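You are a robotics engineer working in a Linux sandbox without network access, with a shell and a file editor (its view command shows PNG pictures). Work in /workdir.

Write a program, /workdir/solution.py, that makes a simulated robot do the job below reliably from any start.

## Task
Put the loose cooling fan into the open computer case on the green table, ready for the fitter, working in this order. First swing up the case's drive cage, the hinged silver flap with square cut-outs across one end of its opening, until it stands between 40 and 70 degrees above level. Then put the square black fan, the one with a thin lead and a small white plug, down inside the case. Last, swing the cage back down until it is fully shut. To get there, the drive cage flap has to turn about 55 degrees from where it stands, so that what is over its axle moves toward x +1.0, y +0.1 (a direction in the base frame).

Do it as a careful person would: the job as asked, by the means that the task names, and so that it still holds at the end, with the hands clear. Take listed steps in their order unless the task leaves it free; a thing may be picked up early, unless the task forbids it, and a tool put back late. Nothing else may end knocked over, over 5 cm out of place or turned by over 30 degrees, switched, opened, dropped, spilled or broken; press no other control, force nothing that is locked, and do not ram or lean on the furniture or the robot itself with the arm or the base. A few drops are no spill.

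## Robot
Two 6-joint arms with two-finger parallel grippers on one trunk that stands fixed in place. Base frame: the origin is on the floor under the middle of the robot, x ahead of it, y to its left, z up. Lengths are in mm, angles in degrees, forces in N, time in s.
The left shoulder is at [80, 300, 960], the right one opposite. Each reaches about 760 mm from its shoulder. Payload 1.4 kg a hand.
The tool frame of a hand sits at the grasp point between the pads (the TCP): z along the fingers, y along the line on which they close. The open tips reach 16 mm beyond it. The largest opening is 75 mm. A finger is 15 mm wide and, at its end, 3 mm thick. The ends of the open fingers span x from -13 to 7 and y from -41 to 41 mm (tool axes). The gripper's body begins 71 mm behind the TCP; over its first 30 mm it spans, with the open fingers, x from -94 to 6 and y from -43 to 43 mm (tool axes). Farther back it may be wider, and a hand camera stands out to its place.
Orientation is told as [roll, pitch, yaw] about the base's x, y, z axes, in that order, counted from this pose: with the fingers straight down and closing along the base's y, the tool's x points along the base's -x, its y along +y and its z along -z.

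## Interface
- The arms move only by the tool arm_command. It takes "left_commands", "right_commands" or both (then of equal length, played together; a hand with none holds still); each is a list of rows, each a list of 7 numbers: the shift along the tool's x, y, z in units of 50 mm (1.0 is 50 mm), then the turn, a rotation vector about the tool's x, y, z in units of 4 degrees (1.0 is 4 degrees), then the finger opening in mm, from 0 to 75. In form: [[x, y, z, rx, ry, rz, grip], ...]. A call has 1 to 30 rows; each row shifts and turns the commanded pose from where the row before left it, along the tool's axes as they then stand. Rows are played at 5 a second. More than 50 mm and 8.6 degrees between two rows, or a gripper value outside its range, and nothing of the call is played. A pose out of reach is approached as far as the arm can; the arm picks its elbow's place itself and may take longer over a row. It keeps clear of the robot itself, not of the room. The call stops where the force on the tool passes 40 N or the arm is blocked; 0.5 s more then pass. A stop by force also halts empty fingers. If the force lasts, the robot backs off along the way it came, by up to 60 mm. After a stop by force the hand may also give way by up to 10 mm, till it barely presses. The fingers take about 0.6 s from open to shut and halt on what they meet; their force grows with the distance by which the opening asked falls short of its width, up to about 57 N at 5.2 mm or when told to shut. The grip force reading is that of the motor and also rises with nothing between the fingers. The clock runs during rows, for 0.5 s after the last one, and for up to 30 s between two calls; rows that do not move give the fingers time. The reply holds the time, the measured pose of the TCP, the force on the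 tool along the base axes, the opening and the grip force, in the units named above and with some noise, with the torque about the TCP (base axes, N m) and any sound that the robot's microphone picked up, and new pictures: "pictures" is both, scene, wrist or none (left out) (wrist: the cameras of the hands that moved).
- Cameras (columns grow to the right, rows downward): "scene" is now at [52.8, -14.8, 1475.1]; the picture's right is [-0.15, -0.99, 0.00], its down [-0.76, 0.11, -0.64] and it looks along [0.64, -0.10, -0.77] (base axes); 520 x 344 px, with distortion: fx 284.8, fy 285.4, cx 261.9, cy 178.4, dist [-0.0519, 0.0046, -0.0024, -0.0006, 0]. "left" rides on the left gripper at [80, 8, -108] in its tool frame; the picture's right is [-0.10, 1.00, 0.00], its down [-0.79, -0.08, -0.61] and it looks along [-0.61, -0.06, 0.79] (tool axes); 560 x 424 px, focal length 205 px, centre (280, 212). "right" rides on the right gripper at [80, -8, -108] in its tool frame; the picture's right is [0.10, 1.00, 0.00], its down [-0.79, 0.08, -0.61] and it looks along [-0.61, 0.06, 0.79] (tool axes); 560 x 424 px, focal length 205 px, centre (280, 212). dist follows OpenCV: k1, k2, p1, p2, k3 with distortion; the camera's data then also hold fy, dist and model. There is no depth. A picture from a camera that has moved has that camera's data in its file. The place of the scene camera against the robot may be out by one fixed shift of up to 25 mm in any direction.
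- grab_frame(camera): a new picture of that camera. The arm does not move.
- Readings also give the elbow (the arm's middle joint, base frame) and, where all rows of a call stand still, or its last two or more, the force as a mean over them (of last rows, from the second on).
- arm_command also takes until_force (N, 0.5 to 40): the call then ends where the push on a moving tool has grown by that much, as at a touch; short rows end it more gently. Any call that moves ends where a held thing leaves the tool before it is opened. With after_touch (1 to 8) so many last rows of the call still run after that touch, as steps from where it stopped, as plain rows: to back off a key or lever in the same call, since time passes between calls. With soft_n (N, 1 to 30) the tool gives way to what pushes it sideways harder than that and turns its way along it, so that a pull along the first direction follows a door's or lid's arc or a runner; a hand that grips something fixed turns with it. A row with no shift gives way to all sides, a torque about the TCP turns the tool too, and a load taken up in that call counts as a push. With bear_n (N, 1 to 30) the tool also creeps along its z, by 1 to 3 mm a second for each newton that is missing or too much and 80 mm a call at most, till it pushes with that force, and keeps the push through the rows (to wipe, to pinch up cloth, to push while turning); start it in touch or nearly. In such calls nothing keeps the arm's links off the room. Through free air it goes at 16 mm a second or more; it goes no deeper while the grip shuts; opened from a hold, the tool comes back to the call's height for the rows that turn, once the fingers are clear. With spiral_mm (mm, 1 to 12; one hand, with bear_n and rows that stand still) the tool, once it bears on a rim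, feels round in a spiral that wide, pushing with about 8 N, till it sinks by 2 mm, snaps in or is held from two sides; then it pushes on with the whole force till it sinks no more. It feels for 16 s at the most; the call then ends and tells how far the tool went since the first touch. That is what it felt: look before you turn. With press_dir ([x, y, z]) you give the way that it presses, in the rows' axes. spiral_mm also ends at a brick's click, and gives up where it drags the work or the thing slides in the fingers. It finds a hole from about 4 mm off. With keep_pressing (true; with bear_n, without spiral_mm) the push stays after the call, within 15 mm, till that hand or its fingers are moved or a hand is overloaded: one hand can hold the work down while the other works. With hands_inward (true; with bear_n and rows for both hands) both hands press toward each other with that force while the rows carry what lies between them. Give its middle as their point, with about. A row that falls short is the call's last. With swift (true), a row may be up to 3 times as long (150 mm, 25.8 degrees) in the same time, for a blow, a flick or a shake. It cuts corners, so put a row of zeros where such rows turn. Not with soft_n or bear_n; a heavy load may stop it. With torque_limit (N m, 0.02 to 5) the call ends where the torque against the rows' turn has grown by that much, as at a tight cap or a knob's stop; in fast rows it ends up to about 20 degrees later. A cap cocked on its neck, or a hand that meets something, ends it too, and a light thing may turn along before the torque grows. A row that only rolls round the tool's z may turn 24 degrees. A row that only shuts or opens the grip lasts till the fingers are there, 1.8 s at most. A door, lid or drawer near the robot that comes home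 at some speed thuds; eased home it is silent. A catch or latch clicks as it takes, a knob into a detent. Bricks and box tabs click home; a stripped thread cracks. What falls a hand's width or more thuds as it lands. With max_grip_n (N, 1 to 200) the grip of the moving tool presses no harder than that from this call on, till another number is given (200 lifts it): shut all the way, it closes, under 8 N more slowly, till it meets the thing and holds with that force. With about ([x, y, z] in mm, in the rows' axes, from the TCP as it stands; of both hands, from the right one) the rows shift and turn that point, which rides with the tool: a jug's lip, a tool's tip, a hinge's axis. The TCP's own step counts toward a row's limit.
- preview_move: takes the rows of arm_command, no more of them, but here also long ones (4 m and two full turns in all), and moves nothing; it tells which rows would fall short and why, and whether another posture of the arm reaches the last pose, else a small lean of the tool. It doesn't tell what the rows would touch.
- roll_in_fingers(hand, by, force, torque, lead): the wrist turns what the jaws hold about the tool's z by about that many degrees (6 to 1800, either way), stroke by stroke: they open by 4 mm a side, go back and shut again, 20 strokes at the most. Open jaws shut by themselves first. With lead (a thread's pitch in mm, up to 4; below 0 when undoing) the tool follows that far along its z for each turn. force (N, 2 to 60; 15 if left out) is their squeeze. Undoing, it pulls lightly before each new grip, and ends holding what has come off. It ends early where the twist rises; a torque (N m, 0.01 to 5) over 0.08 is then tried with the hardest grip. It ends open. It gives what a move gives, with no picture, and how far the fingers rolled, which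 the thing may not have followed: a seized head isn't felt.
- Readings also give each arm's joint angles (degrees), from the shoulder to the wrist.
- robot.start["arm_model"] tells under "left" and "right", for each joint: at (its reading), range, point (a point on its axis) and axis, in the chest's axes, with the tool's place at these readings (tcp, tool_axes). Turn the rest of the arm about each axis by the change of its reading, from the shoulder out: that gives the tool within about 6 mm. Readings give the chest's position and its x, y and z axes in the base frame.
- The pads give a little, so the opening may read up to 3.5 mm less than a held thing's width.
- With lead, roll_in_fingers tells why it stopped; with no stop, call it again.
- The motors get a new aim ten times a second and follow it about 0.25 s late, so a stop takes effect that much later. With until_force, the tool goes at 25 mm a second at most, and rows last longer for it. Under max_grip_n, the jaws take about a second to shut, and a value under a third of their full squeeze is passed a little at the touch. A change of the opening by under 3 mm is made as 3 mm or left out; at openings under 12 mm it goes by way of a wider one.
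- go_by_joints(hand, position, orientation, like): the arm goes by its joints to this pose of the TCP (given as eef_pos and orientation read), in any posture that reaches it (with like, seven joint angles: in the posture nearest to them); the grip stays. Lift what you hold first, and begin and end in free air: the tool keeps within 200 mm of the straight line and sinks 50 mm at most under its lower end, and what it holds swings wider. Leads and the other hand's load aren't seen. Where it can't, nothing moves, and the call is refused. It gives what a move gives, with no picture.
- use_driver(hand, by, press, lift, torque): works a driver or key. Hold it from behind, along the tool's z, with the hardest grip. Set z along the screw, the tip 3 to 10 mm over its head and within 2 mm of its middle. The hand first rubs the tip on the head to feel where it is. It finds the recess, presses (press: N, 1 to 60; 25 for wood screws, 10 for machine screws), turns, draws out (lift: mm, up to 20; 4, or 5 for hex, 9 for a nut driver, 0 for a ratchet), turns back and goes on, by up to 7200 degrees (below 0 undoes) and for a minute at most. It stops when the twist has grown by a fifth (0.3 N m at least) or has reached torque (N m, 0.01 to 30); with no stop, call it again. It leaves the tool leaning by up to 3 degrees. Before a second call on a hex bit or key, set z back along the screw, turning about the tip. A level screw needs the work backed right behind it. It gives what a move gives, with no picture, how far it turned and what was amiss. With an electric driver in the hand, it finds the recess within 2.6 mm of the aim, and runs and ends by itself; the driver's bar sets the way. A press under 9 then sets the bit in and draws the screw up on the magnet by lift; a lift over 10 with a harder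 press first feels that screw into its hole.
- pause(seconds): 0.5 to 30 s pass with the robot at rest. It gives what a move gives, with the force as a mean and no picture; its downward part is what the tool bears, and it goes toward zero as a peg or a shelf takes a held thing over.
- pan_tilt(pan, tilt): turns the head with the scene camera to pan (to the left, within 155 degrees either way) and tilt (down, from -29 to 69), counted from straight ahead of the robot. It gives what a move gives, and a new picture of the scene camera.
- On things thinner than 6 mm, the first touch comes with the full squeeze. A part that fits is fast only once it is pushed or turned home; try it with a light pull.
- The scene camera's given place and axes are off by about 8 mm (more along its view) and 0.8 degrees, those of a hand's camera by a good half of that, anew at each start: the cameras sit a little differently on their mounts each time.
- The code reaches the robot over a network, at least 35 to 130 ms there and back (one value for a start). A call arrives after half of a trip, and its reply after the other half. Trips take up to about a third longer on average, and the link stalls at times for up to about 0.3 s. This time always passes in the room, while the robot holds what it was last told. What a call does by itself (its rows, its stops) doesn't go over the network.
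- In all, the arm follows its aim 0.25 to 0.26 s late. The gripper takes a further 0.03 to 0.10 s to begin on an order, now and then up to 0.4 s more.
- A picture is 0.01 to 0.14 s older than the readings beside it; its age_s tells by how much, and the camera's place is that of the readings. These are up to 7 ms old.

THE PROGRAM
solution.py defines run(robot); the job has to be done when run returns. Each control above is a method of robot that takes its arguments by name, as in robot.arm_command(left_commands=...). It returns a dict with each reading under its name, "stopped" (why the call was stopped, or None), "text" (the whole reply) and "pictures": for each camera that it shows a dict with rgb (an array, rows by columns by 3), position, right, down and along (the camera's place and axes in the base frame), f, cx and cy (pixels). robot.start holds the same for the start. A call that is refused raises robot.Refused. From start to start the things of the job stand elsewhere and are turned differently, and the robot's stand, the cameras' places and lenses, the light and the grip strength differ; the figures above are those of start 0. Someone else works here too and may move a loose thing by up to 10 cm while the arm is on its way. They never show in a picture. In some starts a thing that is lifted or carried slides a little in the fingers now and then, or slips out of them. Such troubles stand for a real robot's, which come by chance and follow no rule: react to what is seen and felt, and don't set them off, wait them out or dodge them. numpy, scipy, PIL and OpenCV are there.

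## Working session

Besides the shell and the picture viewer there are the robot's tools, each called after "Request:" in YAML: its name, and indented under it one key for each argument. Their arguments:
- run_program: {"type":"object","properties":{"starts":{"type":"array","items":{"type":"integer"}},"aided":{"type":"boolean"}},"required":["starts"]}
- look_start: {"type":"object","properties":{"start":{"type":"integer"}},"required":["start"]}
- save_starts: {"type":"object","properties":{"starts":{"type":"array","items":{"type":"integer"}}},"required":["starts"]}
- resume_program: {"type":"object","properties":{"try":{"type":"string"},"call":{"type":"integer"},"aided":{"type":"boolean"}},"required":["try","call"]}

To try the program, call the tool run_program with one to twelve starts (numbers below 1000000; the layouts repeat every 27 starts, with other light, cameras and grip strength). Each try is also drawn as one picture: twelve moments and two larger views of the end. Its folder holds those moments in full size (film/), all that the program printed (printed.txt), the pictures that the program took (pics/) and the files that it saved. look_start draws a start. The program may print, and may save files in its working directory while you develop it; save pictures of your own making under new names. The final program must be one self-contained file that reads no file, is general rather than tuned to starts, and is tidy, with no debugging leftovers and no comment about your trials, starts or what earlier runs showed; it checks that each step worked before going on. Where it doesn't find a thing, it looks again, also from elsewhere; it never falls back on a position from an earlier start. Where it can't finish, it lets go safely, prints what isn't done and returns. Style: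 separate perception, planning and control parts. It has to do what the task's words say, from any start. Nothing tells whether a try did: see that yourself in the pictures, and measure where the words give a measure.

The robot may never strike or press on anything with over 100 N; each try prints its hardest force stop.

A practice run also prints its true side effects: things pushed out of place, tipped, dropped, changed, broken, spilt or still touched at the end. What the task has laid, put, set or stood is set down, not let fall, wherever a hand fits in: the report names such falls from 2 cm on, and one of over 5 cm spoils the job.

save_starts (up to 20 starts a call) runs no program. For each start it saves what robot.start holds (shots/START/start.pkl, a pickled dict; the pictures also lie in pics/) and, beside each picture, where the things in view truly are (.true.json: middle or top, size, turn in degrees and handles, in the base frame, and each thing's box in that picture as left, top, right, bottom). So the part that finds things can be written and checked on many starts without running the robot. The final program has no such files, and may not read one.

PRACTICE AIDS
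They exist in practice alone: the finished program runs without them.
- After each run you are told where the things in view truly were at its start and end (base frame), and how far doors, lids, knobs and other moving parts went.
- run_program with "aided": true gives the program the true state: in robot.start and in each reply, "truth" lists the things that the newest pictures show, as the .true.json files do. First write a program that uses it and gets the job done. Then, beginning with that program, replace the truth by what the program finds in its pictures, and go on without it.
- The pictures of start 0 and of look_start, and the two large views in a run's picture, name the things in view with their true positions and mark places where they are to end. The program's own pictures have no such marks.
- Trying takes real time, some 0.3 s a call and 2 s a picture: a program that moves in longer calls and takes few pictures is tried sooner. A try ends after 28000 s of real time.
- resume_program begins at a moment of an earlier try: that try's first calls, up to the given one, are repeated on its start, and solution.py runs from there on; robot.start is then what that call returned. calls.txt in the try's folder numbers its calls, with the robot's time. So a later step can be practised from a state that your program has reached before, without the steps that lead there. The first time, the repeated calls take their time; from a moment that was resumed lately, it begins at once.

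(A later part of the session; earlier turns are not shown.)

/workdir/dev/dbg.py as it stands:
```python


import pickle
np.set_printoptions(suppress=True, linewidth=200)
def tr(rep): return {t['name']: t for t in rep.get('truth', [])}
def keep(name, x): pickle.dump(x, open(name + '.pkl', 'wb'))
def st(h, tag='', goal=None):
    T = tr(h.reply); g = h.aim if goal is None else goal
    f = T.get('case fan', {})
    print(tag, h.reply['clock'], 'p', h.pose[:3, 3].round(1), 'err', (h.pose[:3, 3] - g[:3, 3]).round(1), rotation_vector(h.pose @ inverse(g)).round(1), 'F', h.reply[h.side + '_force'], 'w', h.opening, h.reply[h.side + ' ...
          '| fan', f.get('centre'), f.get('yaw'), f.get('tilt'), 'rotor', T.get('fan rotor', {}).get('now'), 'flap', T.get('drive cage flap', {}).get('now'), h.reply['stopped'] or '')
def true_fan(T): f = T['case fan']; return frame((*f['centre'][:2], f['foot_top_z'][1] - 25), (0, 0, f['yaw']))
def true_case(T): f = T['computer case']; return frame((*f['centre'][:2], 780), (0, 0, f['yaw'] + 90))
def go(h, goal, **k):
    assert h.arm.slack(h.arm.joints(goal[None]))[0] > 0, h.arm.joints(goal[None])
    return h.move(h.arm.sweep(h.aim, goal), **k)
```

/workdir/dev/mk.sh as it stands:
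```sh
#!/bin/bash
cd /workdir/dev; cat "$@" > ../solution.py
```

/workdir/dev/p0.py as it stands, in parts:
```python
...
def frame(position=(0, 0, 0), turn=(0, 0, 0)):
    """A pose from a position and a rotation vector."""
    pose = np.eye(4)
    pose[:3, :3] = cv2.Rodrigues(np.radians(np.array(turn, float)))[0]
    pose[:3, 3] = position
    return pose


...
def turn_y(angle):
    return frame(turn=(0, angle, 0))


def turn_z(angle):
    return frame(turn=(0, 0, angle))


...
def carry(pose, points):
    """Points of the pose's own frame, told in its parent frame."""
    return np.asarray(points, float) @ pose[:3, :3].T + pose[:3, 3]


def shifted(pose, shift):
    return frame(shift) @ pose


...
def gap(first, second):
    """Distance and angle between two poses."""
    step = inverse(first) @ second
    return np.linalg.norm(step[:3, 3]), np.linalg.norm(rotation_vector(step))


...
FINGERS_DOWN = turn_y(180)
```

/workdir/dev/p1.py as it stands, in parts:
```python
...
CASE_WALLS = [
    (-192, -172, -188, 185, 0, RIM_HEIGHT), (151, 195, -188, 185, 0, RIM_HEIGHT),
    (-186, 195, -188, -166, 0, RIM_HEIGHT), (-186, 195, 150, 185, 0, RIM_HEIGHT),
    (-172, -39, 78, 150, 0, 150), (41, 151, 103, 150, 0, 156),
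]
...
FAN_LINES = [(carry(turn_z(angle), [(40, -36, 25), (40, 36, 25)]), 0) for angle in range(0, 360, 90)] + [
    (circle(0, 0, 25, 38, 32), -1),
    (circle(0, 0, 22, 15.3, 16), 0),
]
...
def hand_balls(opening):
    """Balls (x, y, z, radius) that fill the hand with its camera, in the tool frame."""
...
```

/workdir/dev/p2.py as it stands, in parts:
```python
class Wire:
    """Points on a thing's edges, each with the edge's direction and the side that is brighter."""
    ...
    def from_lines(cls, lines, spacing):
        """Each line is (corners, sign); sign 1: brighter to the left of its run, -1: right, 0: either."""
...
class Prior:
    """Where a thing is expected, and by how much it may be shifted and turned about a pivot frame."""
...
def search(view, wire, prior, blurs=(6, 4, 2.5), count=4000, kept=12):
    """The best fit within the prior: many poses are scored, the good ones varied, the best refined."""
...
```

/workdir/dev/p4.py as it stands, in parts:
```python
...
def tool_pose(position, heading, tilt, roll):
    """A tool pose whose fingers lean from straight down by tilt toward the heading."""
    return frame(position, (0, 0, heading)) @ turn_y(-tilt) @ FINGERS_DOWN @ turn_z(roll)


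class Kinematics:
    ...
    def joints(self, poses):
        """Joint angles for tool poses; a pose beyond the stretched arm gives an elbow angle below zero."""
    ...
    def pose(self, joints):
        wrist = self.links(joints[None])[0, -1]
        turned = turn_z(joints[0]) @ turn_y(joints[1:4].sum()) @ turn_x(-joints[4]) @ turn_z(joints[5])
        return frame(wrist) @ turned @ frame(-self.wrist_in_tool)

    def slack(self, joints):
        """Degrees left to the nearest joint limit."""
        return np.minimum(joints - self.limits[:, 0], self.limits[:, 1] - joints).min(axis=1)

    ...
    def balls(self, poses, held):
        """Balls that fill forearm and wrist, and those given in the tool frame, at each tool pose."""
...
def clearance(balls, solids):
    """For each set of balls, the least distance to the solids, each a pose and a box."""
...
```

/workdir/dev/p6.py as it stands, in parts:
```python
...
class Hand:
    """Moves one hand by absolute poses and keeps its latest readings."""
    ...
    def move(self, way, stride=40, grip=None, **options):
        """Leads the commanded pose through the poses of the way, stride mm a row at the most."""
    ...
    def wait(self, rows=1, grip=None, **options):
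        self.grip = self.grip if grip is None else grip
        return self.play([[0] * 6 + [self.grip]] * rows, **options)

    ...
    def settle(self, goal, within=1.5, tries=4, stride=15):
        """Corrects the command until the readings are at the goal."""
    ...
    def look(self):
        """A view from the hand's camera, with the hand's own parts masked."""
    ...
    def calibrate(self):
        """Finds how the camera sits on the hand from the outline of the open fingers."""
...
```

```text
truly, parts that move: drive cage flap turns from 0 (shut) to 95 (open) degrees: -0 at the start, -0 to -0 on the way, -0 at the end; kitchen scale tare button slides from 0 (shut) to 2 (open) mm: -0 at the start, -0 to -0 on the way, -0 at the end; power supply fan rotor turns from 0 (shut) to 360 (open) degrees: 0 at the start, 0 to 0 on the way, 0 at the end; fan rotor turns from 0 (shut) to 360 (open) degrees: 0 at the start, 0 to 10.6 on the way, 10.5 at the end; processor fan rotor turns from 0 (shut) to 360 (open) degrees: -0 at the start, -0 to -0 on the way, -0 at the end; top blue drawer cabinet drawer slides from 0 (shut) to 315 (open) mm: 0 at the start, 0 to 0 on the way, 0 at the end; top grey drawer cabinet drawer slides from 0 (shut) to 315 (open) mm: 0 at the start, 0 to 0 on the way, 0 at the end
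calib right 0.8380568039236093 [ 3.2 -0.6 -5.4]
grasp (15, 3, 0, -15)
fit 139 186 [ 3.3 -1.7 -0.8  0.9 -0.   1.7]
fit 120 174 [-1.  -0.2 -0.6  0.2 -0.2 -0.3]
down 16.4 p [ 575.9 -262.4  820.1] err [ 3.8  1.5 -0. ] [ 0.1 -1.  -0. ] F [0.5, 0.0, 2.8] w 20.0 0.5 | fan [556.0, -230.0, 792.0] 118.0 0 rotor 7.6 flap -0.0 
shut 18.2 p [ 576.2 -261.9  820. ] err [ 4.1  2.  -0.1] [ 0.5 -1.   0.2] F [0.3, 0.2, 3.8] w 1.4 51.0 | fan [555.0, -228.0, 793.0] 118.0 0 rotor 10.4 flap -0.0 
up 19.4 w 1.4 51.6 (array([10., 40., 28.]), [548.0, -228.0, 801.0], 2) []
up 20.6 w 1.4 50.3 (array([10., 41., 27.]), [547.0, -228.0, 824.0], 2) []
up 21.8 w 1.4 50.8 (array([ 9., 40., 28.]), [551.0, -228.0, 854.0], 1) []
carry 24.2 w 1.4 51.3 (array([11., 40., 27.]), [511.0, -296.0, 915.0], 20) []
carry 26.9 w 1.4 51.0 (array([12., 38., 27.]), [531.0, -241.0, 999.0], 22) []
carry 29.5 w 1.4 51.5 (array([11., 40., 27.]), [513.0, -296.0, 916.0], 20) []
carry 32.2 w 1.4 50.9 (array([11., 38., 27.]), [533.0, -241.0, 1002.0], 22) []
carry 34.8 w 1.4 50.9 (array([11., 40., 28.]), [515.0, -294.0, 916.0], 19) []
carry 37.4 w 1.4 51.0 (array([12., 38., 28.]), [534.0, -241.0, 1002.0], 21) []
carry 40.0 w 1.4 51.1 (array([11., 40., 28.]), [516.0, -293.0, 917.0], 19) []
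carry 42.6 w 1.4 51.1 (array([11., 38., 28.]), [536.0, -238.0, 1003.0], 21) []

start 9: the program ran to its end; ended at 46 s after 29 calls; force stops 0; side effects: case fan is still touched; picture: runs/010_start9/film.png
truly, at the start (base frame, mm): drive cage flap middle [725.0, 61.0, 932.0], turned to -0.0 degrees (shut 0.0, open 95.0); case fan middle [583.0, -299.0, 792.0], turned 7.0 degrees; computer case middle [635.0, 82.0, 860.0], turned -90.0 degrees; fan plug middle [520.0, -304.0, 783.0], turned -180.0 degrees; fan lead middle [538.0, -329.0, 782.0]; power supply fan rotor middle [469.0, 204.0, 883.0], turned to 0.0 degrees (shut 0.0, open 360.0); fan rotor middle [583.0, -299.0, 794.0], turned to -0.0 degrees (shut 0.0, open 360.0); kitchen scale tare button middle [494.0, 365.0, 799.0], slid to -0.0 (shut 0.0, open 2.0); card slot cover middle [462.0, -28.0, 841.0], turned -90.0 degrees; kitchen scale middle [580.0, 420.0, 789.0], turned -90.0 degrees; pass stamp middle [730.0, -230.0, 815.0], turned -100.0 degrees; dust brush middle [727.0, -410.0, 786.0], turned -180.0 degrees; processor fan rotor middle [564.0, 61.0, 844.0], turned to -0.0 degrees (shut 0.0, open 360.0); top grey drawer cabinet drawer middle [578.0, -430.0, 537.0], slid to 0.0 (shut 0.0, open 315.0); low-profile memory module middle [637.0, 62.0, 805.0], turned -90.0 degrees; graphics card middle [742.0, -542.0, 787.0], turned -180.0 degrees
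truly, at the end (base frame, mm): drive cage flap middle [725.0, 61.0, 932.0], turned to -0.0 degrees (shut 0.0, open 95.0); case fan middle [568.0, -244.0, 1028.0], turned 54.0 degrees; computer case middle [635.0, 82.0, 860.0], turned -90.0 degrees; fan rotor middle [567.0, -244.0, 1029.0], turned to -6.0 degrees (shut 0.0, open 360.0); fan lead middle [586.0, -323.0, 956.0]; power supply fan rotor middle [469.0, 204.0, 883.0], turned to 0.0 degrees (shut 0.0, open 360.0); fan plug middle [584.0, -338.0, 856.0], turned 128.0 degrees; kitchen scale tare button middle [494.0, 365.0, 799.0], slid to -0.0 (shut 0.0, open 2.0); pass stamp middle [730.0, -230.0, 815.0], turned -100.0 degrees; kitchen scale middle [580.0, 420.0, 789.0], turned -90.0 degrees; card slot cover middle [462.0, -28.0, 841.0], turned -90.0 degrees; dust brush middle [727.0, -410.0, 786.0], turned -180.0 degrees; processor fan rotor middle [564.0, 61.0, 844.0], turned to -0.0 degrees (shut 0.0, open 360.0); low-profile memory module middle [637.0, 62.0, 805.0], turned -90.0 degrees; graphics card middle [742.0, -542.0, 787.0], turned -180.0 degrees
truly, parts that move: drive cage flap turns from 0 (shut) to 95 (open) degrees: -0 at the start, -0 to -0 on the way, -0 at the end; power supply fan rotor turns from 0 (shut) to 360 (open) degrees: 0 at the start, 0 to 0 on the way, 0 at the end; fan rotor turns from 0 (shut) to 360 (open) degrees: -0 at the start, -6 to -0 on the way, -6 at the end; kitchen scale tare button slides from 0 (shut) to 2 (open) mm: -0 at the start, -0 to -0 on the way, -0 at the end; processor fan rotor turns from 0 (shut) to 360 (open) degrees: -0 at the start, -0 to -0 on the way, -0 at the end; top grey drawer cabinet drawer slides from 0 (shut) to 315 (open) mm: 0 at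 the start, 0 to 0 on the way, 0 at the end; top blue drawer cabinet drawer slides from 0 (shut) to 315 (open) mm: 0 at the start, 0 to 0 on the way, 0 at the end
calib right 0.9543511481638399 [2.1 0.4 4.2]
grasp (0, 3, 0, 0)
fit 137 177 [ 1.3 -1.8 -2.2  0.8  3.2  3.1]
fit 117 161 [ 4.9  1.5  1.7 -0.2  0.7 -0. ]
down 20.1 p [ 547.6 -301.2  817.5] err [3.7 0.3 0.8] [ 0.1 -0.7  0.1] F [-3.3, -0.8, 3.0] w 20.2 0.2 | fan [583.0, -299.0, 792.0] 7.0 0 rotor -0.2 flap -0.0 
shut 21.9 p [ 548.7 -300.6  817.6] err [4.8 0.9 0.9] [ 0.2 -1.   0.1] F [-1.2, 0.0, 3.3] w 1.4 58.9 | fan [586.0, -298.0, 793.0] 8.0 0 rotor -5.9 flap -0.0 
up 23.1 w 1.4 59.4 (array([-5., 37., 25.]), [577.0, -298.0, 796.0], 2) []
up 24.3 w 1.4 58.8 (array([-4., 36., 26.]), [576.0, -298.0, 819.0], 2) []
up 25.3 w 1.4 59.3 (array([-4., 35., 26.]), [574.0, -298.0, 829.0], 2) []
carry 29.5 w 1.4 58.8 (array([-5., 43., 14.]), [560.0, -323.0, 950.0], 35) []
carry 31.7 w 1.4 59.9 (array([-5., 43., 13.]), [575.0, -259.0, 1035.0], 37) []
carry 33.9 w 1.4 58.8 (array([-5., 43., 15.]), [557.0, -316.0, 950.0], 36) []
carry 36.5 w 1.4 59.3 (array([-5., 41., 14.]), [573.0, -252.0, 1033.0], 37) []
carry 38.7 w 1.4 59.2 (array([-5., 42., 15.]), [555.0, -310.0, 946.0], 36) []
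carry 41.2 w 1.4 58.8 (array([-5., 41., 15.]), [570.0, -248.0, 1028.0], 37) []
carry 43.4 w 1.4 58.8 (array([-5., 41., 15.]), [553.0, -306.0, 942.0], 36) []
carry 46.0 w 1.4 59.0 (array([-6., 41., 15.]), [568.0, -244.0, 1028.0], 37) []

start 10: the program ran to its end; ended at 47 s after 29 calls; force stops 0; side effects: case fan is still touched; case fan lead is still touched; picture: runs/010_start10/film.png
truly, at the start (base frame, mm): drive cage flap middle [775.0, 61.0, 932.0], turned to -0.0 degrees (shut 0.0, open 95.0); case fan middle [562.0, -203.0, 792.0], turned -123.0 degrees; computer case middle [685.0, 82.0, 860.0], turned -90.0 degrees; power supply fan rotor middle [519.0, 204.0, 883.0], turned to 0.0 degrees (shut 0.0, open 360.0); kitchen scale tare button middle [544.0, 365.0, 799.0], slid to -0.0 (shut 0.0, open 2.0); fan lead middle [540.0, -212.0, 793.0]; fan plug middle [570.0, -303.0, 782.0], turned -180.0 degrees; fan rotor middle [562.0, -203.0, 794.0], turned to 0.0 degrees (shut 0.0, open 360.0); kitchen scale middle [630.0, 420.0, 789.0], turned -90.0 degrees; card slot cover middle [512.0, -28.0, 841.0], turned -90.0 degrees; processor fan rotor middle [614.0, 61.0, 844.0], turned to -0.0 degrees (shut 0.0, open 360.0); low-profile memory module middle [687.0, 62.0, 805.0], turned -90.0 degrees; dust brush middle [777.0, -410.0, 786.0], turned -180.0 degrees; pass stamp middle [780.0, -230.0, 815.0], turned -100.0 degrees; top grey drawer cabinet drawer middle [628.0, -430.0, 537.0], slid to 0.0 (shut 0.0, open 315.0)
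truly, at the end (base frame, mm): drive cage flap middle [775.0, 61.0, 932.0], turned to -0.0 degrees (shut 0.0, open 95.0); case fan middle [561.0, -236.0, 1025.0], turned -107.0 degrees; computer case middle [685.0, 82.0, 860.0], turned -90.0 degrees; fan lead middle [532.0, -248.0, 1006.0]; fan rotor middle [560.0, -236.0, 1027.0], turned to 17.4 degrees (shut 0.0, open 360.0); fan plug middle [534.0, -281.0, 955.0], turned 80.0 degrees; power supply fan rotor middle [519.0, 204.0, 883.0], turned to 0.0 degrees (shut 0.0, open 360.0); kitchen scale tare button middle [544.0, 365.0, 799.0], slid to -0.0 (shut 0.0, open 2.0); kitchen scale middle [630.0, 420.0, 789.0], turned -90.0 degrees; card slot cover middle [512.0, -28.0, 841.0], turned -90.0 degrees; processor fan rotor middle [614.0, 61.0, 844.0], turned to -0.0 degrees (shut 0.0, open 360.0); pass stamp middle [780.0, -230.0, 815.0], turned -100.0 degrees; dust brush middle [777.0, -410.0, 786.0], turned -180.0 degrees; low-profile memory module middle [687.0, 62.0, 805.0], turned -90.0 degrees
truly, parts that move: drive cage flap turns from 0 (shut) to 95 (open) degrees: -0 at the start, -0 to -0 on the way, -0 at the end; power supply fan rotor turns from 0 (shut) to 360 (open) degrees: 0 at the start, 0 to 0 on the way, 0 at the end; kitchen scale tare button slides from 0 (shut) to 2 (open) mm: -0 at the start, -0 to -0 on the way, -0 at the end; fan rotor turns from 0 (shut) to 360 (open) degrees: 0 at the start, 0 to 17.4 on the way, 17.4 at the end; processor fan rotor turns from 0 (shut) to 360 (open) degrees: -0 at the start, -0 to -0 on the way, -0 at the end; top grey drawer cabinet drawer slides from 0 (shut) to 315 (open) mm: 0 at the start, 0 to 0 on the way, 0 at the end; top blue drawer cabinet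 drawer slides from 0 (shut) to 315 (open) mm: 0 at the start, 0 to 0 on the way, 0 at the end
calib right 0.8823329883344633 [ 7.2  3.2 -8.3]
grasp (5, 1, 0, -5)
fit 136 179 [ 2.5 -3.7  2.6  0.8  2.1  2. ]
fit 123 157 [ 1.8 -2.2  0.3  0.2  0.1 -0.1]
down 20.0 p [ 540.6 -236.7  819.3] err [ 1.  -0.5  0.2] [ 0.1 -0.7  0.1] F [-0.3, 0.4, 5.3] w 20.0 0.1 | fan [562.0, -203.0, 792.0] -123.0 0 rotor 2.6 flap -0.0 
shut 21.8 p [ 543.5 -235.3  819.1] err [3.9 0.9 0. ] [ 0.6 -1.4  0.2] F [-1.3, 0.8, 5.1] w 1.4 57.0 | fan [566.0, -200.0, 793.0] -123.0 0 rotor 3.3 flap -0.0 
up 23.0 w 1.4 57.0 (array([ 1., 41., 29.]), [558.0, -201.0, 799.0], 2) []
up 24.2 w 1.4 57.7 (array([ 1., 40., 29.]), [559.0, -201.0, 823.0], 2) []
up 25.4 w 1.4 56.8 (array([-6., 45., 18.]), [563.0, -201.0, 855.0], 1) []
carry 29.0 w 1.4 56.9 (array([-2., 39., 25.]), [552.0, -300.0, 946.0], 29) []
carry 31.6 w 1.4 57.4 (array([-3., 38., 24.]), [568.0, -240.0, 1029.0], 30) []
carry 34.1 w 1.4 57.2 (array([-2., 39., 24.]), [548.0, -297.0, 942.0], 29) []
carry 36.8 w 1.4 56.7 (array([-3., 38., 23.]), [564.0, -238.0, 1028.0], 30) []
carry 39.3 w 1.4 57.0 (array([-1., 39., 26.]), [545.0, -295.0, 939.0], 28) []
carry 42.0 w 1.4 57.5 (array([-2., 38., 24.]), [563.0, -237.0, 1026.0], 29) []
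carry 44.6 w 1.4 57.4 (array([-1., 39., 26.]), [544.0, -295.0, 938.0], 28) []
carry 47.2 w 1.4 57.1 (array([-2., 38., 25.]), [561.0, -236.0, 1025.0], 30) []

start 14: the program ran to its end; ended at 46 s after 28 calls; force stops 0; side effects: case fan is still touched; picture: runs/010_start14/film.png
truly, at the start (base frame, mm): drive cage flap middle [725.0, 11.0, 932.0], turned to -0.0 degrees (shut 0.0, open 95.0); case fan middle [494.0, -224.0, 792.0], turned 27.0 degrees; computer case middle [635.0, 32.0, 860.0], turned -90.0 degrees; kitchen scale tare button middle [494.0, 315.0, 799.0], slid to -0.0 (shut 0.0, open 2.0); fan lead middle [511.0, -306.0, 812.0]; fan rotor middle [494.0, -224.0, 794.0], turned to -0.0 degrees (shut 0.0, open 360.0); power supply fan rotor middle [469.0, 154.0, 883.0], turned to 0.0 degrees (shut 0.0, open 360.0); fan plug middle [520.0, -354.0, 782.0], turned 180.0 degrees; kitchen scale middle [580.0, 370.0, 789.0], turned -90.0 degrees; card slot cover middle [462.0, -78.0, 841.0], turned -90.0 degrees; processor fan rotor middle [564.0, 11.0, 844.0], turned to -0.0 degrees (shut 0.0, open 360.0); pass stamp middle [730.0, -280.0, 815.0], turned -100.0 degrees; low-profile memory module middle [637.0, 12.0, 805.0], turned -90.0 degrees; top blue drawer cabinet drawer middle [578.0, -140.0, 537.0], slid to 0.0 (shut 0.0, open 315.0); top grey drawer cabinet drawer middle [578.0, -480.0, 537.0], slid to 0.0 (shut 0.0, open 315.0)
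truly, at the end (base frame, mm): drive cage flap middle [725.0, 11.0, 932.0], turned to -0.0 degrees (shut 0.0, open 95.0); case fan middle [541.0, -237.0, 1009.0], turned 20.0 degrees; computer case middle [635.0, 32.0, 860.0], turned -90.0 degrees; fan rotor middle [540.0, -237.0, 1011.0], turned to -13.7 degrees (shut 0.0, open 360.0); kitchen scale tare button middle [494.0, 315.0, 799.0], slid to -0.0 (shut 0.0, open 2.0); fan lead middle [539.0, -313.0, 908.0]; power supply fan rotor middle [469.0, 154.0, 883.0], turned to 0.0 degrees (shut 0.0, open 360.0); kitchen scale middle [580.0, 370.0, 789.0], turned -90.0 degrees; card slot cover middle [462.0, -78.0, 841.0], turned -90.0 degrees; pass stamp middle [730.0, -280.0, 815.0], turned -100.0 degrees; processor fan rotor middle [564.0, 11.0, 844.0], turned to -0.0 degrees (shut 0.0, open 360.0); dust brush middle [727.0, -460.0, 786.0], turned -180.0 degrees; low-profile memory module middle [637.0, 12.0, 805.0], turned -90.0 degrees
truly, parts that move: drive cage flap turns from 0 (shut) to 95 (open) degrees: -0 at the start, -0 to -0 on the way, -0 at the end; kitchen scale tare button slides from 0 (shut) to 2 (open) mm: -0 at the start, -0 to -0 on the way, -0 at the end; fan rotor turns from 0 (shut) to 360 (open) degrees: -0 at the start, -13.8 to -0 on the way, -13.7 at the end; power supply fan rotor turns from 0 (shut) to 360 (open) degrees: 0 at the start, 0 to 0 on the way, 0 at the end; processor fan rotor turns from 0 (shut) to 360 (open) degrees: -0 at the start, -0 to -0 on the way, -0 at the end; top blue drawer cabinet drawer slides from 0 (shut) to 315 (open) mm: 0 at the start, 0 to 0 on the way, 0 at the end; top grey drawer cabinet drawer slides from 0 (shut) to 315 (open) mm: 0 at the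 start, 0 to 0 on the way, 0 at the end
calib right 0.8781033750126882 [-3.6  2.4  4.5]
grasp (0, 0, 0, 0)
fit 138 173 [ 3.2  4.1  3.6  0.2  2.9 -3.6]
fit 130 160 [ 4.8 -2.9  2.9 -0.3  1.   0.4]
down 18.6 p [ 511.2 -262.5  819.7] err [-0.3 -1.  -1.1] [-0.2 -0.2 -0.1] F [6.8, 1.4, 5.3] w 20.2 0.1 | fan [494.0, -224.0, 792.0] 27.0 0 rotor 0.0 flap -0.0 
shut 20.7 p [ 509.6 -260.4  819.9] err [-1.9  1.1 -0.9] [ 0.3  0.2 -0.3] F [5.2, 2.0, 4.8] w 1.4 50.5 | fan [493.0, -222.0, 793.0] 28.0 0 rotor -13.8 flap -0.0 
up 21.9 w 1.4 50.8 (array([-1., 40., 30.]), [492.0, -223.0, 798.0], 0) []
up 23.2 w 1.4 51.2 (array([-1., 40., 31.]), [492.0, -223.0, 818.0], 1) []
up 24.4 w 1.4 51.0 (array([ 0., 40., 32.]), [489.0, -224.0, 833.0], 1) []
carry 28.0 w 1.4 51.6 (array([-4., 37., 22.]), [522.0, -293.0, 922.0], 38) []
carry 30.6 w 1.4 51.0 (array([-4., 36., 21.]), [538.0, -236.0, 1007.0], 39) []
carry 33.1 w 1.4 51.1 (array([-3., 37., 21.]), [521.0, -293.0, 922.0], 38) []
carry 35.7 w 1.4 51.0 (array([-4., 36., 21.]), [540.0, -236.0, 1008.0], 39) []
carry 38.3 w 1.4 51.5 (array([-3., 37., 22.]), [522.0, -293.0, 921.0], 37) []
carry 40.9 w 1.4 51.1 (array([-3., 37., 21.]), [541.0, -236.0, 1008.0], 39) []
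carry 43.5 w 1.4 50.9 (array([-4., 37., 22.]), [524.0, -294.0, 924.0], 38) []
carry 46.1 w 1.4 51.0 (array([-3., 36., 21.]), [541.0, -237.0, 1009.0], 39) []

start 16: the program ran to its end; ended at 49 s after 28 calls; force stops 0; side effects: none; picture: runs/010_start16/film.png
truly, at the start (base frame, mm): drive cage flap middle [734.0, 122.0, 932.0], turned to -0.0 degrees (shut 0.0, open 95.0); case fan middle [518.0, -163.0, 794.0], turned -137.0 degrees; computer case middle [645.0, 146.0, 860.0], turned -92.0 degrees; power supply fan rotor middle [483.0, 273.0, 883.0], turned to 0.0 degrees (shut 0.0, open 360.0); fan lead middle [510.0, -179.0, 783.0]; fan rotor middle [518.0, -163.0, 796.0], turned to -0.0 degrees (shut 0.0, open 360.0); fan plug middle [569.0, -254.0, 782.0], turned -178.0 degrees; kitchen scale tare button middle [544.0, 415.0, 799.0], slid to -0.0 (shut 0.0, open 2.0); card slot cover middle [468.0, 42.0, 841.0], turned -92.0 degrees; processor fan rotor middle [573.0, 128.0, 844.0], turned to -0.0 degrees (shut 0.0, open 360.0); kitchen scale middle [630.0, 470.0, 789.0], turned -90.0 degrees; dust brush middle [777.0, -360.0, 786.0], turned -180.0 degrees; low-profile memory module middle [646.0, 126.0, 805.0], turned -92.0 degrees; pass stamp middle [780.0, -180.0, 815.0], turned -100.0 degrees; top grey drawer cabinet drawer middle [628.0, -380.0, 537.0], slid to 0.0 (shut 0.0, open 315.0); graphics card middle [792.0, -492.0, 787.0], turned -180.0 degrees
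truly, at the end (base frame, mm): drive cage flap middle [734.0, 122.0, 932.0], turned to -0.0 degrees (shut 0.0, open 95.0); case fan middle [504.0, -176.0, 794.0], turned -134.0 degrees; computer case middle [645.0, 146.0, 860.0], turned -92.0 degrees; power supply fan rotor middle [483.0, 273.0, 883.0], turned to 0.0 degrees (shut 0.0, open 360.0); fan plug middle [567.0, -252.0, 782.0], turned -171.0 degrees; fan rotor middle [504.0, -176.0, 796.0], turned to -11.6 degrees (shut 0.0, open 360.0); kitchen scale tare button middle [544.0, 415.0, 799.0], slid to -0.0 (shut 0.0, open 2.0); fan lead middle [499.0, -189.0, 783.0]; card slot cover middle [468.0, 42.0, 841.0], turned -92.0 degrees; processor fan rotor middle [573.0, 128.0, 844.0], turned to -0.0 degrees (shut 0.0, open 360.0); pass stamp middle [780.0, -180.0, 815.0], turned -100.0 degrees; dust brush middle [777.0, -360.0, 786.0], turned -180.0 degrees; kitchen scale middle [630.0, 470.0, 789.0], turned -90.0 degrees; low-profile memory module middle [646.0, 126.0, 805.0], turned -92.0 degrees; graphics card middle [792.0, -492.0, 787.0], turned -180.0 degrees
truly, parts that move: drive cage flap turns from 0 (shut) to 95 (open) degrees: -0 at the start, -0 to -0 on the way, -0 at the end; power supply fan rotor turns from 0 (shut) to 360 (open) degrees: 0 at the start, 0 to 0 on the way, 0 at the end; fan rotor turns from 0 (shut) to 360 (open) degrees: -0 at the start, -11.6 to -0 on the way, -11.6 at the end; kitchen scale tare button slides from 0 (shut) to 2 (open) mm: -0 at the start, -0 to -0 on the way, -0 at the end; processor fan rotor turns from 0 (shut) to 360 (open) degrees: -0 at the start, -0 to -0 on the way, -0 at the end; top grey drawer cabinet drawer slides from 0 (shut) to 315 (open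) mm: 0 at the start, 0 to 0 on the way, 0 at the end; top blue drawer cabinet drawer slides from 0 (shut) to 315 (open) mm: 0 at the start, 0 to 0 on the way, 0 at the end; second blue drawer cabinet drawer slides from 0 (shut) to 315 (open) mm: 0 at the start, 0 to 0 on the way, 0 at the end
calib right 0.9174593797931683 [-5.4  0.8  0.4]
grasp (0, 1, 0, 0)
fit 142 175 [ 7.1  5.7 -3.1 -1.6  1.4 -1.1]
fit 131 165 [ 0.2  1.8  0.2 -0.3  0.1 -0.2]
down 20.8 p [ 495.3 -187.9  818.6] err [ 3.9  0.8 -1. ] [ 0.3 -0.6 -0. ] F [3.5, 0.8, 6.8] w 20.0 0.1 | fan [518.0, -163.0, 793.0] -137.0 1 rotor -0.1 flap -0.0 
shut 22.6 p [ 494.6 -187.1  818.2] err [ 3.2  1.6 -1.4] [ 0.4 -0.5 -0.1] F [3.0, 0.2, 5.7] w 1.4 59.6 | fan [521.0, -161.0, 793.0] -137.0 1 rotor -8.3 flap -0.0 
up 23.9 w 1.4 59.8 (array([ 3., 38., 24.]), [514.0, -163.0, 797.0], 3) []
up 25.2 w 1.4 59.9 (array([ 3., 38., 25.]), [513.0, -163.0, 815.0], 3) []
up 26.8 w 0.0 46.0 (array([-0., 25., 74.]), [504.0, -176.0, 794.0], 2) []
carry 30.7 w 0.0 46.2 (array([184., -10., 126.]), [504.0, -176.0, 794.0], 2) []
carry 33.4 w 0.0 46.4 (array([183., -75., 183.]), [504.0, -176.0, 794.0], 2) []
carry 35.7 w 0.0 46.3 (array([185.,  17., 125.]), [504.0, -176.0, 794.0], 2) []
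carry 38.4 w 0.0 46.4 (array([191., -47., 183.]), [504.0, -176.0, 794.0], 2) []
carry 41.1 w 0.0 46.0 (array([180.,  42., 124.]), [504.0, -176.0, 794.0], 2) []
carry 43.8 w 0.0 46.0 (array([195., -23., 183.]), [504.0, -176.0, 794.0], 2) []
carry 46.5 w 0.0 45.6 (array([175.,  64., 124.]), [504.0, -176.0, 794.0], 2) []
carry 49.1 w 0.0 46.0 (array([197.,  -1., 183.]), [504.0, -176.0, 794.0], 2) []

start 22: the program ran to its end; ended at 46 s after 26 calls; force stops 0; side effects: case fan is still touched; picture: runs/010_start22/film.png
truly, at the start (base frame, mm): drive cage flap middle [759.0, 53.0, 932.0], turned to -0.0 degrees (shut 0.0, open 95.0); case fan middle [526.0, -285.0, 792.0], turned 95.0 degrees; computer case middle [668.0, 71.0, 860.0], turned -89.0 degrees; fan rotor middle [526.0, -285.0, 794.0], turned to -0.0 degrees (shut 0.0, open 360.0); fan plug middle [570.0, -354.0, 783.0], turned 180.0 degrees; power supply fan rotor middle [499.0, 189.0, 883.0], turned to 0.0 degrees (shut 0.0, open 360.0); fan lead middle [605.0, -306.0, 782.0]; kitchen scale tare button middle [544.0, 315.0, 799.0], slid to -0.0 (shut 0.0, open 2.0); card slot cover middle [497.0, -42.0, 841.0], turned -89.0 degrees; kitchen scale middle [630.0, 370.0, 789.0], turned -90.0 degrees; processor fan rotor middle [597.0, 49.0, 844.0], turned to -0.0 degrees (shut 0.0, open 360.0); pass stamp middle [780.0, -280.0, 815.0], turned -100.0 degrees; dust brush middle [777.0, -460.0, 786.0], turned -180.0 degrees; top blue drawer cabinet drawer middle [628.0, -140.0, 537.0], slid to 0.0 (shut 0.0, open 315.0); low-profile memory module middle [670.0, 51.0, 805.0], turned -89.0 degrees
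truly, at the end (base frame, mm): drive cage flap middle [759.0, 53.0, 932.0], turned to -0.0 degrees (shut 0.0, open 95.0); case fan middle [526.0, -254.0, 991.0], turned 61.0 degrees; computer case middle [668.0, 71.0, 860.0], turned -89.0 degrees; fan rotor middle [525.0, -254.0, 992.0], turned to -28.0 degrees (shut 0.0, open 360.0); fan lead middle [567.0, -304.0, 913.0]; power supply fan rotor middle [499.0, 189.0, 883.0], turned to 0.0 degrees (shut 0.0, open 360.0); fan plug middle [571.0, -313.0, 811.0], turned -106.0 degrees; kitchen scale tare button middle [544.0, 315.0, 799.0], slid to -0.0 (shut 0.0, open 2.0); card slot cover middle [497.0, -42.0, 841.0], turned -89.0 degrees; pass stamp middle [780.0, -280.0, 815.0], turned -100.0 degrees; kitchen scale middle [630.0, 370.0, 789.0], turned -90.0 degrees; processor fan rotor middle [597.0, 49.0, 844.0], turned to -0.0 degrees (shut 0.0, open 360.0); dust brush middle [777.0, -460.0, 786.0], turned -180.0 degrees; low-profile memory module middle [670.0, 51.0, 805.0], turned -89.0 degrees
truly, parts that move: drive cage flap turns from 0 (shut) to 95 (open) degrees: -0 at the start, -0 to -0 on the way, -0 at the end; fan rotor turns from 0 (shut) to 360 (open) degrees: -0 at the start, -28.2 to -0 on the way, -28 at the end; power supply fan rotor turns from 0 (shut) to 360 (open) degrees: 0 at the start, 0 to 0 on the way, 0 at the end; kitchen scale tare button slides from 0 (shut) to 2 (open) mm: -0 at the start, -0 to -0 on the way, -0 at the end; processor fan rotor turns from 0 (shut) to 360 (open) degrees: -0 at the start, -0 to -0 on the way, -0 at the end; top blue drawer cabinet drawer slides from 0 (shut) to 315 (open) mm: 0 at the start, 0 to 0 on the way, 0 at the end; top grey drawer cabinet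 drawer slides from 0 (shut) to 315 (open) mm: 0 at the start, 0 to 0 on the way, 0 at the end
calib right 0.9112096446288909 [ 6.2 -0.9 -2.1]
grasp (0, 0, 0, 0)
fit 129 173 [ 2.2  7.7  1.7 -1.4 -1.   1.4]
fit 115 163 [-3.2 -2.3  0.1  0.6 -0.7 -0.6]
down 19.2 p [ 569.2 -278.7  821.1] err [2.  0.1 1.6] [-0.1 -1.   0.2] F [6.4, 1.0, 3.2] w 20.0 0.8 | fan [526.0, -285.0, 792.0] 95.0 0 rotor -0.1 flap -0.0 
shut 21.0 p [ 567.7 -279.2  820.7] err [ 0.5 -0.4  1.2] [-0.2 -0.7 -0.1] F [-6.3, -0.8, 1.0] w 1.2 55.7 | fan [528.0, -285.0, 793.0] 95.0 0 rotor -28.2 flap -0.0 
up 22.3 w 1.2 56.0 (array([ 0., 41., 28.]), [529.0, -284.0, 808.0], 1) []
up 23.5 w 1.2 55.5 (array([ 1., 41., 28.]), [529.0, -284.0, 832.0], 1) []
up 25.0 w 1.2 55.9 (array([ 3., 42., 29.]), [531.0, -284.0, 860.0], 2) []
carry 28.1 w 1.2 55.7 (array([-1., 44., 31.]), [499.0, -325.0, 903.0], 33) []
carry 30.7 w 1.2 56.0 (array([ 4., 43., 31.]), [520.0, -271.0, 987.0], 35) []
carry 33.0 w 1.2 56.5 (array([ 0., 43., 31.]), [501.0, -320.0, 902.0], 34) []
carry 35.6 w 1.2 56.3 (array([ 4., 42., 31.]), [521.0, -264.0, 989.0], 35) []
carry 37.9 w 1.2 56.6 (array([ 2., 44., 31.]), [502.0, -314.0, 903.0], 34) []
carry 40.5 w 1.2 55.8 (array([ 5., 41., 31.]), [524.0, -257.0, 990.0], 36) []
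carry 43.1 w 1.2 56.7 (array([ 3., 43., 31.]), [503.0, -309.0, 906.0], 34) []
carry 45.8 w 1.2 56.6 (array([ 5., 41., 31.]), [526.0, -254.0, 991.0], 36) []

start 25: the program ran to its end; ended at 47 s after 29 calls; force stops 0; side effects: case fan is still touched; picture: runs/010_start25/film.png
truly, at the start (base frame, mm): drive cage flap middle [725.0, 61.0, 932.0], turned to -0.0 degrees (shut 0.0, open 95.0); case fan middle [539.0, -208.0, 792.0], turned 143.0 degrees; computer case middle [635.0, 82.0, 860.0], turned -90.0 degrees; fan plug middle [520.0, -304.0, 783.0], turned 180.0 degrees; power supply fan rotor middle [469.0, 204.0, 883.0], turned to 0.0 degrees (shut 0.0, open 360.0); fan rotor middle [539.0, -208.0, 794.0], turned to -0.0 degrees (shut 0.0, open 360.0); kitchen scale tare button middle [494.0, 365.0, 799.0], slid to -0.0 (shut 0.0, open 2.0); fan lead middle [582.0, -229.0, 781.0]; card slot cover middle [462.0, -28.0, 841.0], turned -90.0 degrees; kitchen scale middle [580.0, 420.0, 789.0], turned -90.0 degrees; pass stamp middle [730.0, -230.0, 815.0], turned -100.0 degrees; dust brush middle [727.0, -410.0, 786.0], turned -180.0 degrees; processor fan rotor middle [564.0, 61.0, 844.0], turned to -0.0 degrees (shut 0.0, open 360.0); top grey drawer cabinet drawer middle [578.0, -430.0, 537.0], slid to 0.0 (shut 0.0, open 315.0); low-profile memory module middle [637.0, 62.0, 805.0], turned -90.0 degrees; graphics card middle [742.0, -542.0, 787.0], turned -180.0 degrees
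truly, at the end (base frame, mm): drive cage flap middle [725.0, 61.0, 932.0], turned to -0.0 degrees (shut 0.0, open 95.0); case fan middle [556.0, -235.0, 1020.0], turned 161.0 degrees; computer case middle [635.0, 82.0, 860.0], turned -90.0 degrees; fan rotor middle [555.0, -235.0, 1022.0], turned to -187.3 degrees (shut 0.0, open 360.0); fan lead middle [619.0, -199.0, 970.0]; power supply fan rotor middle [469.0, 204.0, 883.0], turned to 0.0 degrees (shut 0.0, open 360.0); fan plug middle [621.0, -213.0, 867.0], turned -165.0 degrees; kitchen scale tare button middle [494.0, 365.0, 799.0], slid to -0.0 (shut 0.0, open 2.0); pass stamp middle [730.0, -230.0, 815.0], turned -100.0 degrees; kitchen scale middle [580.0, 420.0, 789.0], turned -90.0 degrees; card slot cover middle [462.0, -28.0, 841.0], turned -90.0 degrees; dust brush middle [727.0, -410.0, 786.0], turned -180.0 degrees; processor fan rotor middle [564.0, 61.0, 844.0], turned to -0.0 degrees (shut 0.0, open 360.0); low-profile memory module middle [637.0, 62.0, 805.0], turned -90.0 degrees; graphics card middle [742.0, -542.0, 787.0], turned -180.0 degrees
truly, parts that move: drive cage flap turns from 0 (shut) to 95 (open) degrees: -0 at the start, -0 to -0 on the way, -0 at the end; power supply fan rotor turns from 0 (shut) to 360 (open) degrees: 0 at the start, 0 to 0 on the way, 0 at the end; fan rotor turns from 0 (shut) to 360 (open) degrees: -0 at the start, -187.3 to -0 on the way, -187.3 at the end; kitchen scale tare button slides from 0 (shut) to 2 (open) mm: -0 at the start, -0 to -0 on the way, -0 at the end; processor fan rotor turns from 0 (shut) to 360 (open) degrees: -0 at the start, -0 to -0 on the way, -0 at the end; top grey drawer cabinet drawer slides from 0 (shut) to 315 (open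) mm: 0 at the start, 0 to 0 on the way, 0 at the end; top blue drawer cabinet drawer slides from 0 (shut) to 315 (open) mm: 0 at the start, 0 to 0 on the way, 0 at the end
calib right 0.8999463410187696 [6.  0.4 4.7]
grasp (0, 2, 0, 0)
fit 119 169 [ 6.8  2.  -0.3  1.   0.2 -3.4]
fit 117 156 [ 1.8 -4.8  3.   0.6  0.9  0.3]
down 20.1 p [ 522.5 -241.1  818.7] err [ 3.3 -0.1 -0.6] [ 0.3 -0.8  0.1] F [2.3, -0.2, 6.5] w 20.0 0.1 | fan [539.0, -208.0, 792.0] 143.0 0 rotor -0.1 flap -0.0 
shut 22.0 p [ 522.6 -239.8  818.3] err [ 3.4  1.2 -1. ] [ 0.8 -0.8  0.2] F [1.8, -1.2, 4.2] w 1.4 52.2 | fan [541.0, -206.0, 793.0] 144.0 0 rotor -178.6 flap -0.0 
up 23.2 w 1.4 52.4 (array([ 6., 37., 28.]), [536.0, -207.0, 799.0], 1) []
up 24.4 w 1.4 52.1 (array([ 6., 37., 28.]), [535.0, -207.0, 821.0], 2) []
up 25.9 w 1.4 52.0 (array([ 7., 37., 29.]), [538.0, -207.0, 851.0], 1) []
carry 28.5 w 1.4 51.6 (array([ 8., 36., 28.]), [549.0, -298.0, 940.0], 33) []
carry 31.1 w 1.4 51.9 (array([ 7., 35., 27.]), [564.0, -239.0, 1023.0], 34) []
carry 33.8 w 1.4 51.3 (array([ 8., 37., 28.]), [545.0, -296.0, 936.0], 33) []
carry 36.5 w 1.4 51.7 (array([ 7., 36., 27.]), [561.0, -237.0, 1021.0], 34) []
carry 39.1 w 1.4 51.9 (array([ 8., 37., 28.]), [543.0, -294.0, 935.0], 33) []
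carry 41.7 w 1.4 52.2 (array([ 7., 36., 27.]), [559.0, -237.0, 1017.0], 35) []
carry 44.4 w 1.4 52.3 (array([ 8., 38., 28.]), [540.0, -293.0, 934.0], 33) []
carry 47.0 w 1.4 51.6 (array([ 8., 36., 27.]), [556.0, -235.0, 1020.0], 35) []

start 42: the program ran to its end; ended at 46 s after 28 calls; force stops 0; side effects: case fan is still touched; picture: runs/010_start42/film.png
truly, at the start (base frame, mm): drive cage flap middle [725.0, 61.0, 932.0], turned to -0.0 degrees (shut 0.0, open 95.0); case fan middle [490.0, -212.0, 792.0], turned 120.0 degrees; computer case middle [635.0, 82.0, 860.0], turned -90.0 degrees; fan rotor middle [490.0, -212.0, 794.0], turned to 0.0 degrees (shut 0.0, open 360.0); fan plug middle [520.0, -304.0, 783.0], turned -180.0 degrees; power supply fan rotor middle [469.0, 204.0, 883.0], turned to 0.0 degrees (shut 0.0, open 360.0); fan lead middle [551.0, -233.0, 781.0]; kitchen scale tare button middle [494.0, 365.0, 799.0], slid to -0.0 (shut 0.0, open 2.0); card slot cover middle [462.0, -28.0, 841.0], turned -90.0 degrees; kitchen scale middle [580.0, 420.0, 789.0], turned -90.0 degrees; pass stamp middle [730.0, -230.0, 815.0], turned -100.0 degrees; dust brush middle [727.0, -410.0, 786.0], turned -180.0 degrees; processor fan rotor middle [564.0, 61.0, 844.0], turned to -0.0 degrees (shut 0.0, open 360.0); top grey drawer cabinet drawer middle [578.0, -430.0, 537.0], slid to 0.0 (shut 0.0, open 315.0); low-profile memory module middle [637.0, 62.0, 805.0], turned -90.0 degrees; graphics card middle [742.0, -542.0, 787.0], turned -180.0 degrees
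truly, at the end (base frame, mm): drive cage flap middle [725.0, 61.0, 932.0], turned to -0.0 degrees (shut 0.0, open 95.0); case fan middle [566.0, -240.0, 1028.0], turned 143.0 degrees; computer case middle [635.0, 82.0, 860.0], turned -90.0 degrees; fan rotor middle [565.0, -240.0, 1029.0], turned to -79.3 degrees (shut 0.0, open 360.0); fan lead middle [627.0, -213.0, 965.0]; power supply fan rotor middle [469.0, 204.0, 883.0], turned to 0.0 degrees (shut 0.0, open 360.0); fan plug middle [630.0, -222.0, 861.0], turned -75.0 degrees; kitchen scale tare button middle [494.0, 365.0, 799.0], slid to -0.0 (shut 0.0, open 2.0); pass stamp middle [730.0, -230.0, 815.0], turned -100.0 degrees; kitchen scale middle [580.0, 420.0, 789.0], turned -90.0 degrees; card slot cover middle [462.0, -28.0, 841.0], turned -90.0 degrees; dust brush middle [727.0, -410.0, 786.0], turned -180.0 degrees; processor fan rotor middle [564.0, 61.0, 844.0], turned to -0.0 degrees (shut 0.0, open 360.0); low-profile memory module middle [637.0, 62.0, 805.0], turned -90.0 degrees; graphics card middle [742.0, -542.0, 787.0], turned -180.0 degrees
truly, parts that move: drive cage flap turns from 0 (shut) to 95 (open) degrees: -0 at the start, -0 to -0 on the way, -0 at the end; fan rotor turns from 0 (shut) to 360 (open) degrees: 0 at the start, -79.3 to 2.7 on the way, -79.3 at the end; power supply fan rotor turns from 0 (shut) to 360 (open) degrees: 0 at the start, 0 to 0 on the way, 0 at the end; kitchen scale tare button slides from 0 (shut) to 2 (open) mm: -0 at the start, -0 to -0 on the way, -0 at the end; processor fan rotor turns from 0 (shut) to 360 (open) degrees: -0 at the start, -0 to -0 on the way, -0 at the end; top grey drawer cabinet drawer slides from 0 (shut) to 315 (open)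 mm: 0 at the start, 0 to 0 on the way, 0 at the end; top blue drawer cabinet drawer slides from 0 (shut) to 315 (open) mm: 0 at the start, 0 to 0 on the way, 0 at the end; second blue drawer cabinet drawer slides from 0 (shut) to 315 (open) mm: 0 at the start, 0 to 0 on the way, 0 at the end
calib right 0.7699779946394855 [1.9 1.1 0.3]
grasp (0, 2, 0, 0)
fit 128 175 [-0.4 -2.1 -3.5 -0.6  0.8  2.1]
fit 109 164 [ 0.1 -1.7  1.4  0.5  0.4  0.7]
down 19.7 p [ 457.  -234.4  816.8] err [ 1.1 -0.8  0.7] [-0.  -0.1  0.1] F [-1.1, -0.7, 5.8] w 19.8 0.1 | fan [490.0, -212.0, 792.0] 120.0 0 rotor 2.7 flap -0.0 
shut 21.5 p [ 459.7 -232.   816.6] err [3.8 1.6 0.5] [ 1.  -0.8  0.1] F [0.6, 0.1, 6.7] w 1.6 53.0 | fan [492.0, -210.0, 793.0] 121.0 0 rotor -79.2 flap -0.0 
up 22.7 w 1.6 52.9 (array([ 1., 41., 25.]), [485.0, -210.0, 794.0], 1) []
up 23.9 w 1.6 52.8 (array([ 1., 41., 25.]), [482.0, -211.0, 815.0], 2) []
up 25.1 w 1.6 52.9 (array([ 2., 40., 25.]), [482.0, -211.0, 840.0], 2) []
carry 28.1 w 1.6 52.9 (array([ 0., 39., 23.]), [559.0, -312.0, 950.0], 33) []
carry 30.7 w 1.6 52.7 (array([-1., 37., 24.]), [575.0, -250.0, 1033.0], 34) []
carry 32.9 w 1.6 52.4 (array([ 1., 39., 24.]), [557.0, -307.0, 947.0], 33) []
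carry 35.5 w 1.6 53.1 (array([-0., 38., 24.]), [572.0, -245.0, 1032.0], 35) []
carry 37.7 w 1.6 52.7 (array([ 1., 38., 24.]), [554.0, -302.0, 945.0], 33) []
carry 40.3 w 1.6 53.0 (array([-1., 37., 24.]), [570.0, -243.0, 1029.0], 35) []
carry 42.9 w 1.6 53.6 (array([ 1., 39., 24.]), [550.0, -299.0, 943.0], 34) []
carry 45.5 w 1.6 53.2 (array([-0., 37., 24.]), [566.0, -240.0, 1028.0], 35) []
```

```bash
cd /workdir/dev; cat >> dbg.py <<'EOF'
_log = open('log.txt', 'w'); _print = print
def print(*a, **k): _print(*a, file=_log, flush=True)
EOF
cat > e7.py <<'EOF'
def run(robot):
    R = Hand(robot, 'right'); T = tr(robot.start); FW = Wire.from_lines(FAN_LINES, 3)
    R.calibrate()
    R.move([shifted(R.pose, (0, 0, 60))], pictures='both'); T.update(tr(R.reply))
    fan = true_fan(T); case = true_case(T); solids = [(case, b) for b in CASE_WALLS]
    def choose(fan):
        cands = []
        for k in range(4):
            for roll in (0, 180):
                for lean in range(-45, 46, 5):
                    G = turn_z(90 * k) @ frame((0, -39, 23)) @ FINGERS_DOWN @ turn_z(roll) @ turn_y(lean) @ frame((0, 0, -16))
                    tips = carry(G, [(6, 0, 16), (-7, 0, 16)]); low = tips[tips[:, 2].argmin()]; mid = tips.mean(0)
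                    w = min(1, abs(lean) / 20); G = shifted(G, (*(w * (mid - low))[:2], 23 - low[2]))
                    P = np.array([fan @ G, shifted(fan @ G, (0, 0, 40))])
                    if R.arm.slack(R.arm.joints(P)).min() > 4 and clearance(R.arm.balls(P, hand_balls(40)), solids).min() > 12: cands.append((abs(lean), k, roll, lean, G))
        return min(cands, key=lambda c: c[:4]) if cands else None
    for attempt in range(3):
        c = choose(fan)
        if c is None: print('no grasp'); return
        G = c[-1]; print('grasp', c[:4])
        go(R, shifted(fan @ G, (0, 0, 40)), grip=40, pictures='both')
        f2 = true_fan(tr(R.reply))
        if gap(f2, fan)[0] > 5:
            print('MOVED', gap(f2, fan)); fan = f2; continue
        for hgt in (40, 20):
            R.settle(shifted(fan @ G, (0, 0, hgt))); v = R.look(); pr = Prior(fan, frame(v.pose[:3, 3]), 12, 2.5); ft = search(v, FW, pr); fan = ft.pose
        R.wait(3, grip=20)
        R.settle(shifted(fan @ G, (0, 0, 6)))
        R.move([shifted(R.aim, (0, 0, -18))], 3)
        R.wait(5, grip=0, pictures='wrist'); out = []
        def rel():
            f = tr(R.reply).get('case fan')
            out.append(f"{R.reply['clock']:.0f}s w{R.opening} " + (f"z{f['centre'][2]:.0f} t{f['tilt']}" if f else '')); return R.opening > 0.5
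        ok = rel()
        for i in range(2):
            if ok: R.move([shifted(R.aim, (0, 0, 25))], stride=10, pictures='wrist'); ok = rel()
        for i in range(7):
            if ok: go(R, tool_pose((520 + 20 * (i % 2), -330 + 60 * (i % 2), 980 + 80 * (i % 2)), 0, 40, R.arm.joints(R.aim[None])[0, 5]), stride=15, pictures='wrist'); ok = rel()
        print(' | '.join(out))
        if ok: return
        go(R, tool_pose((420, -330, 980), 0, 20, 0), grip=75, pictures='both'); fan = true_fan(tr(R.reply))
EOF
./mk.sh p0.py p1.py p2.py p4.py p6.py dbg.py e7.py
```

```text
(no output)
```

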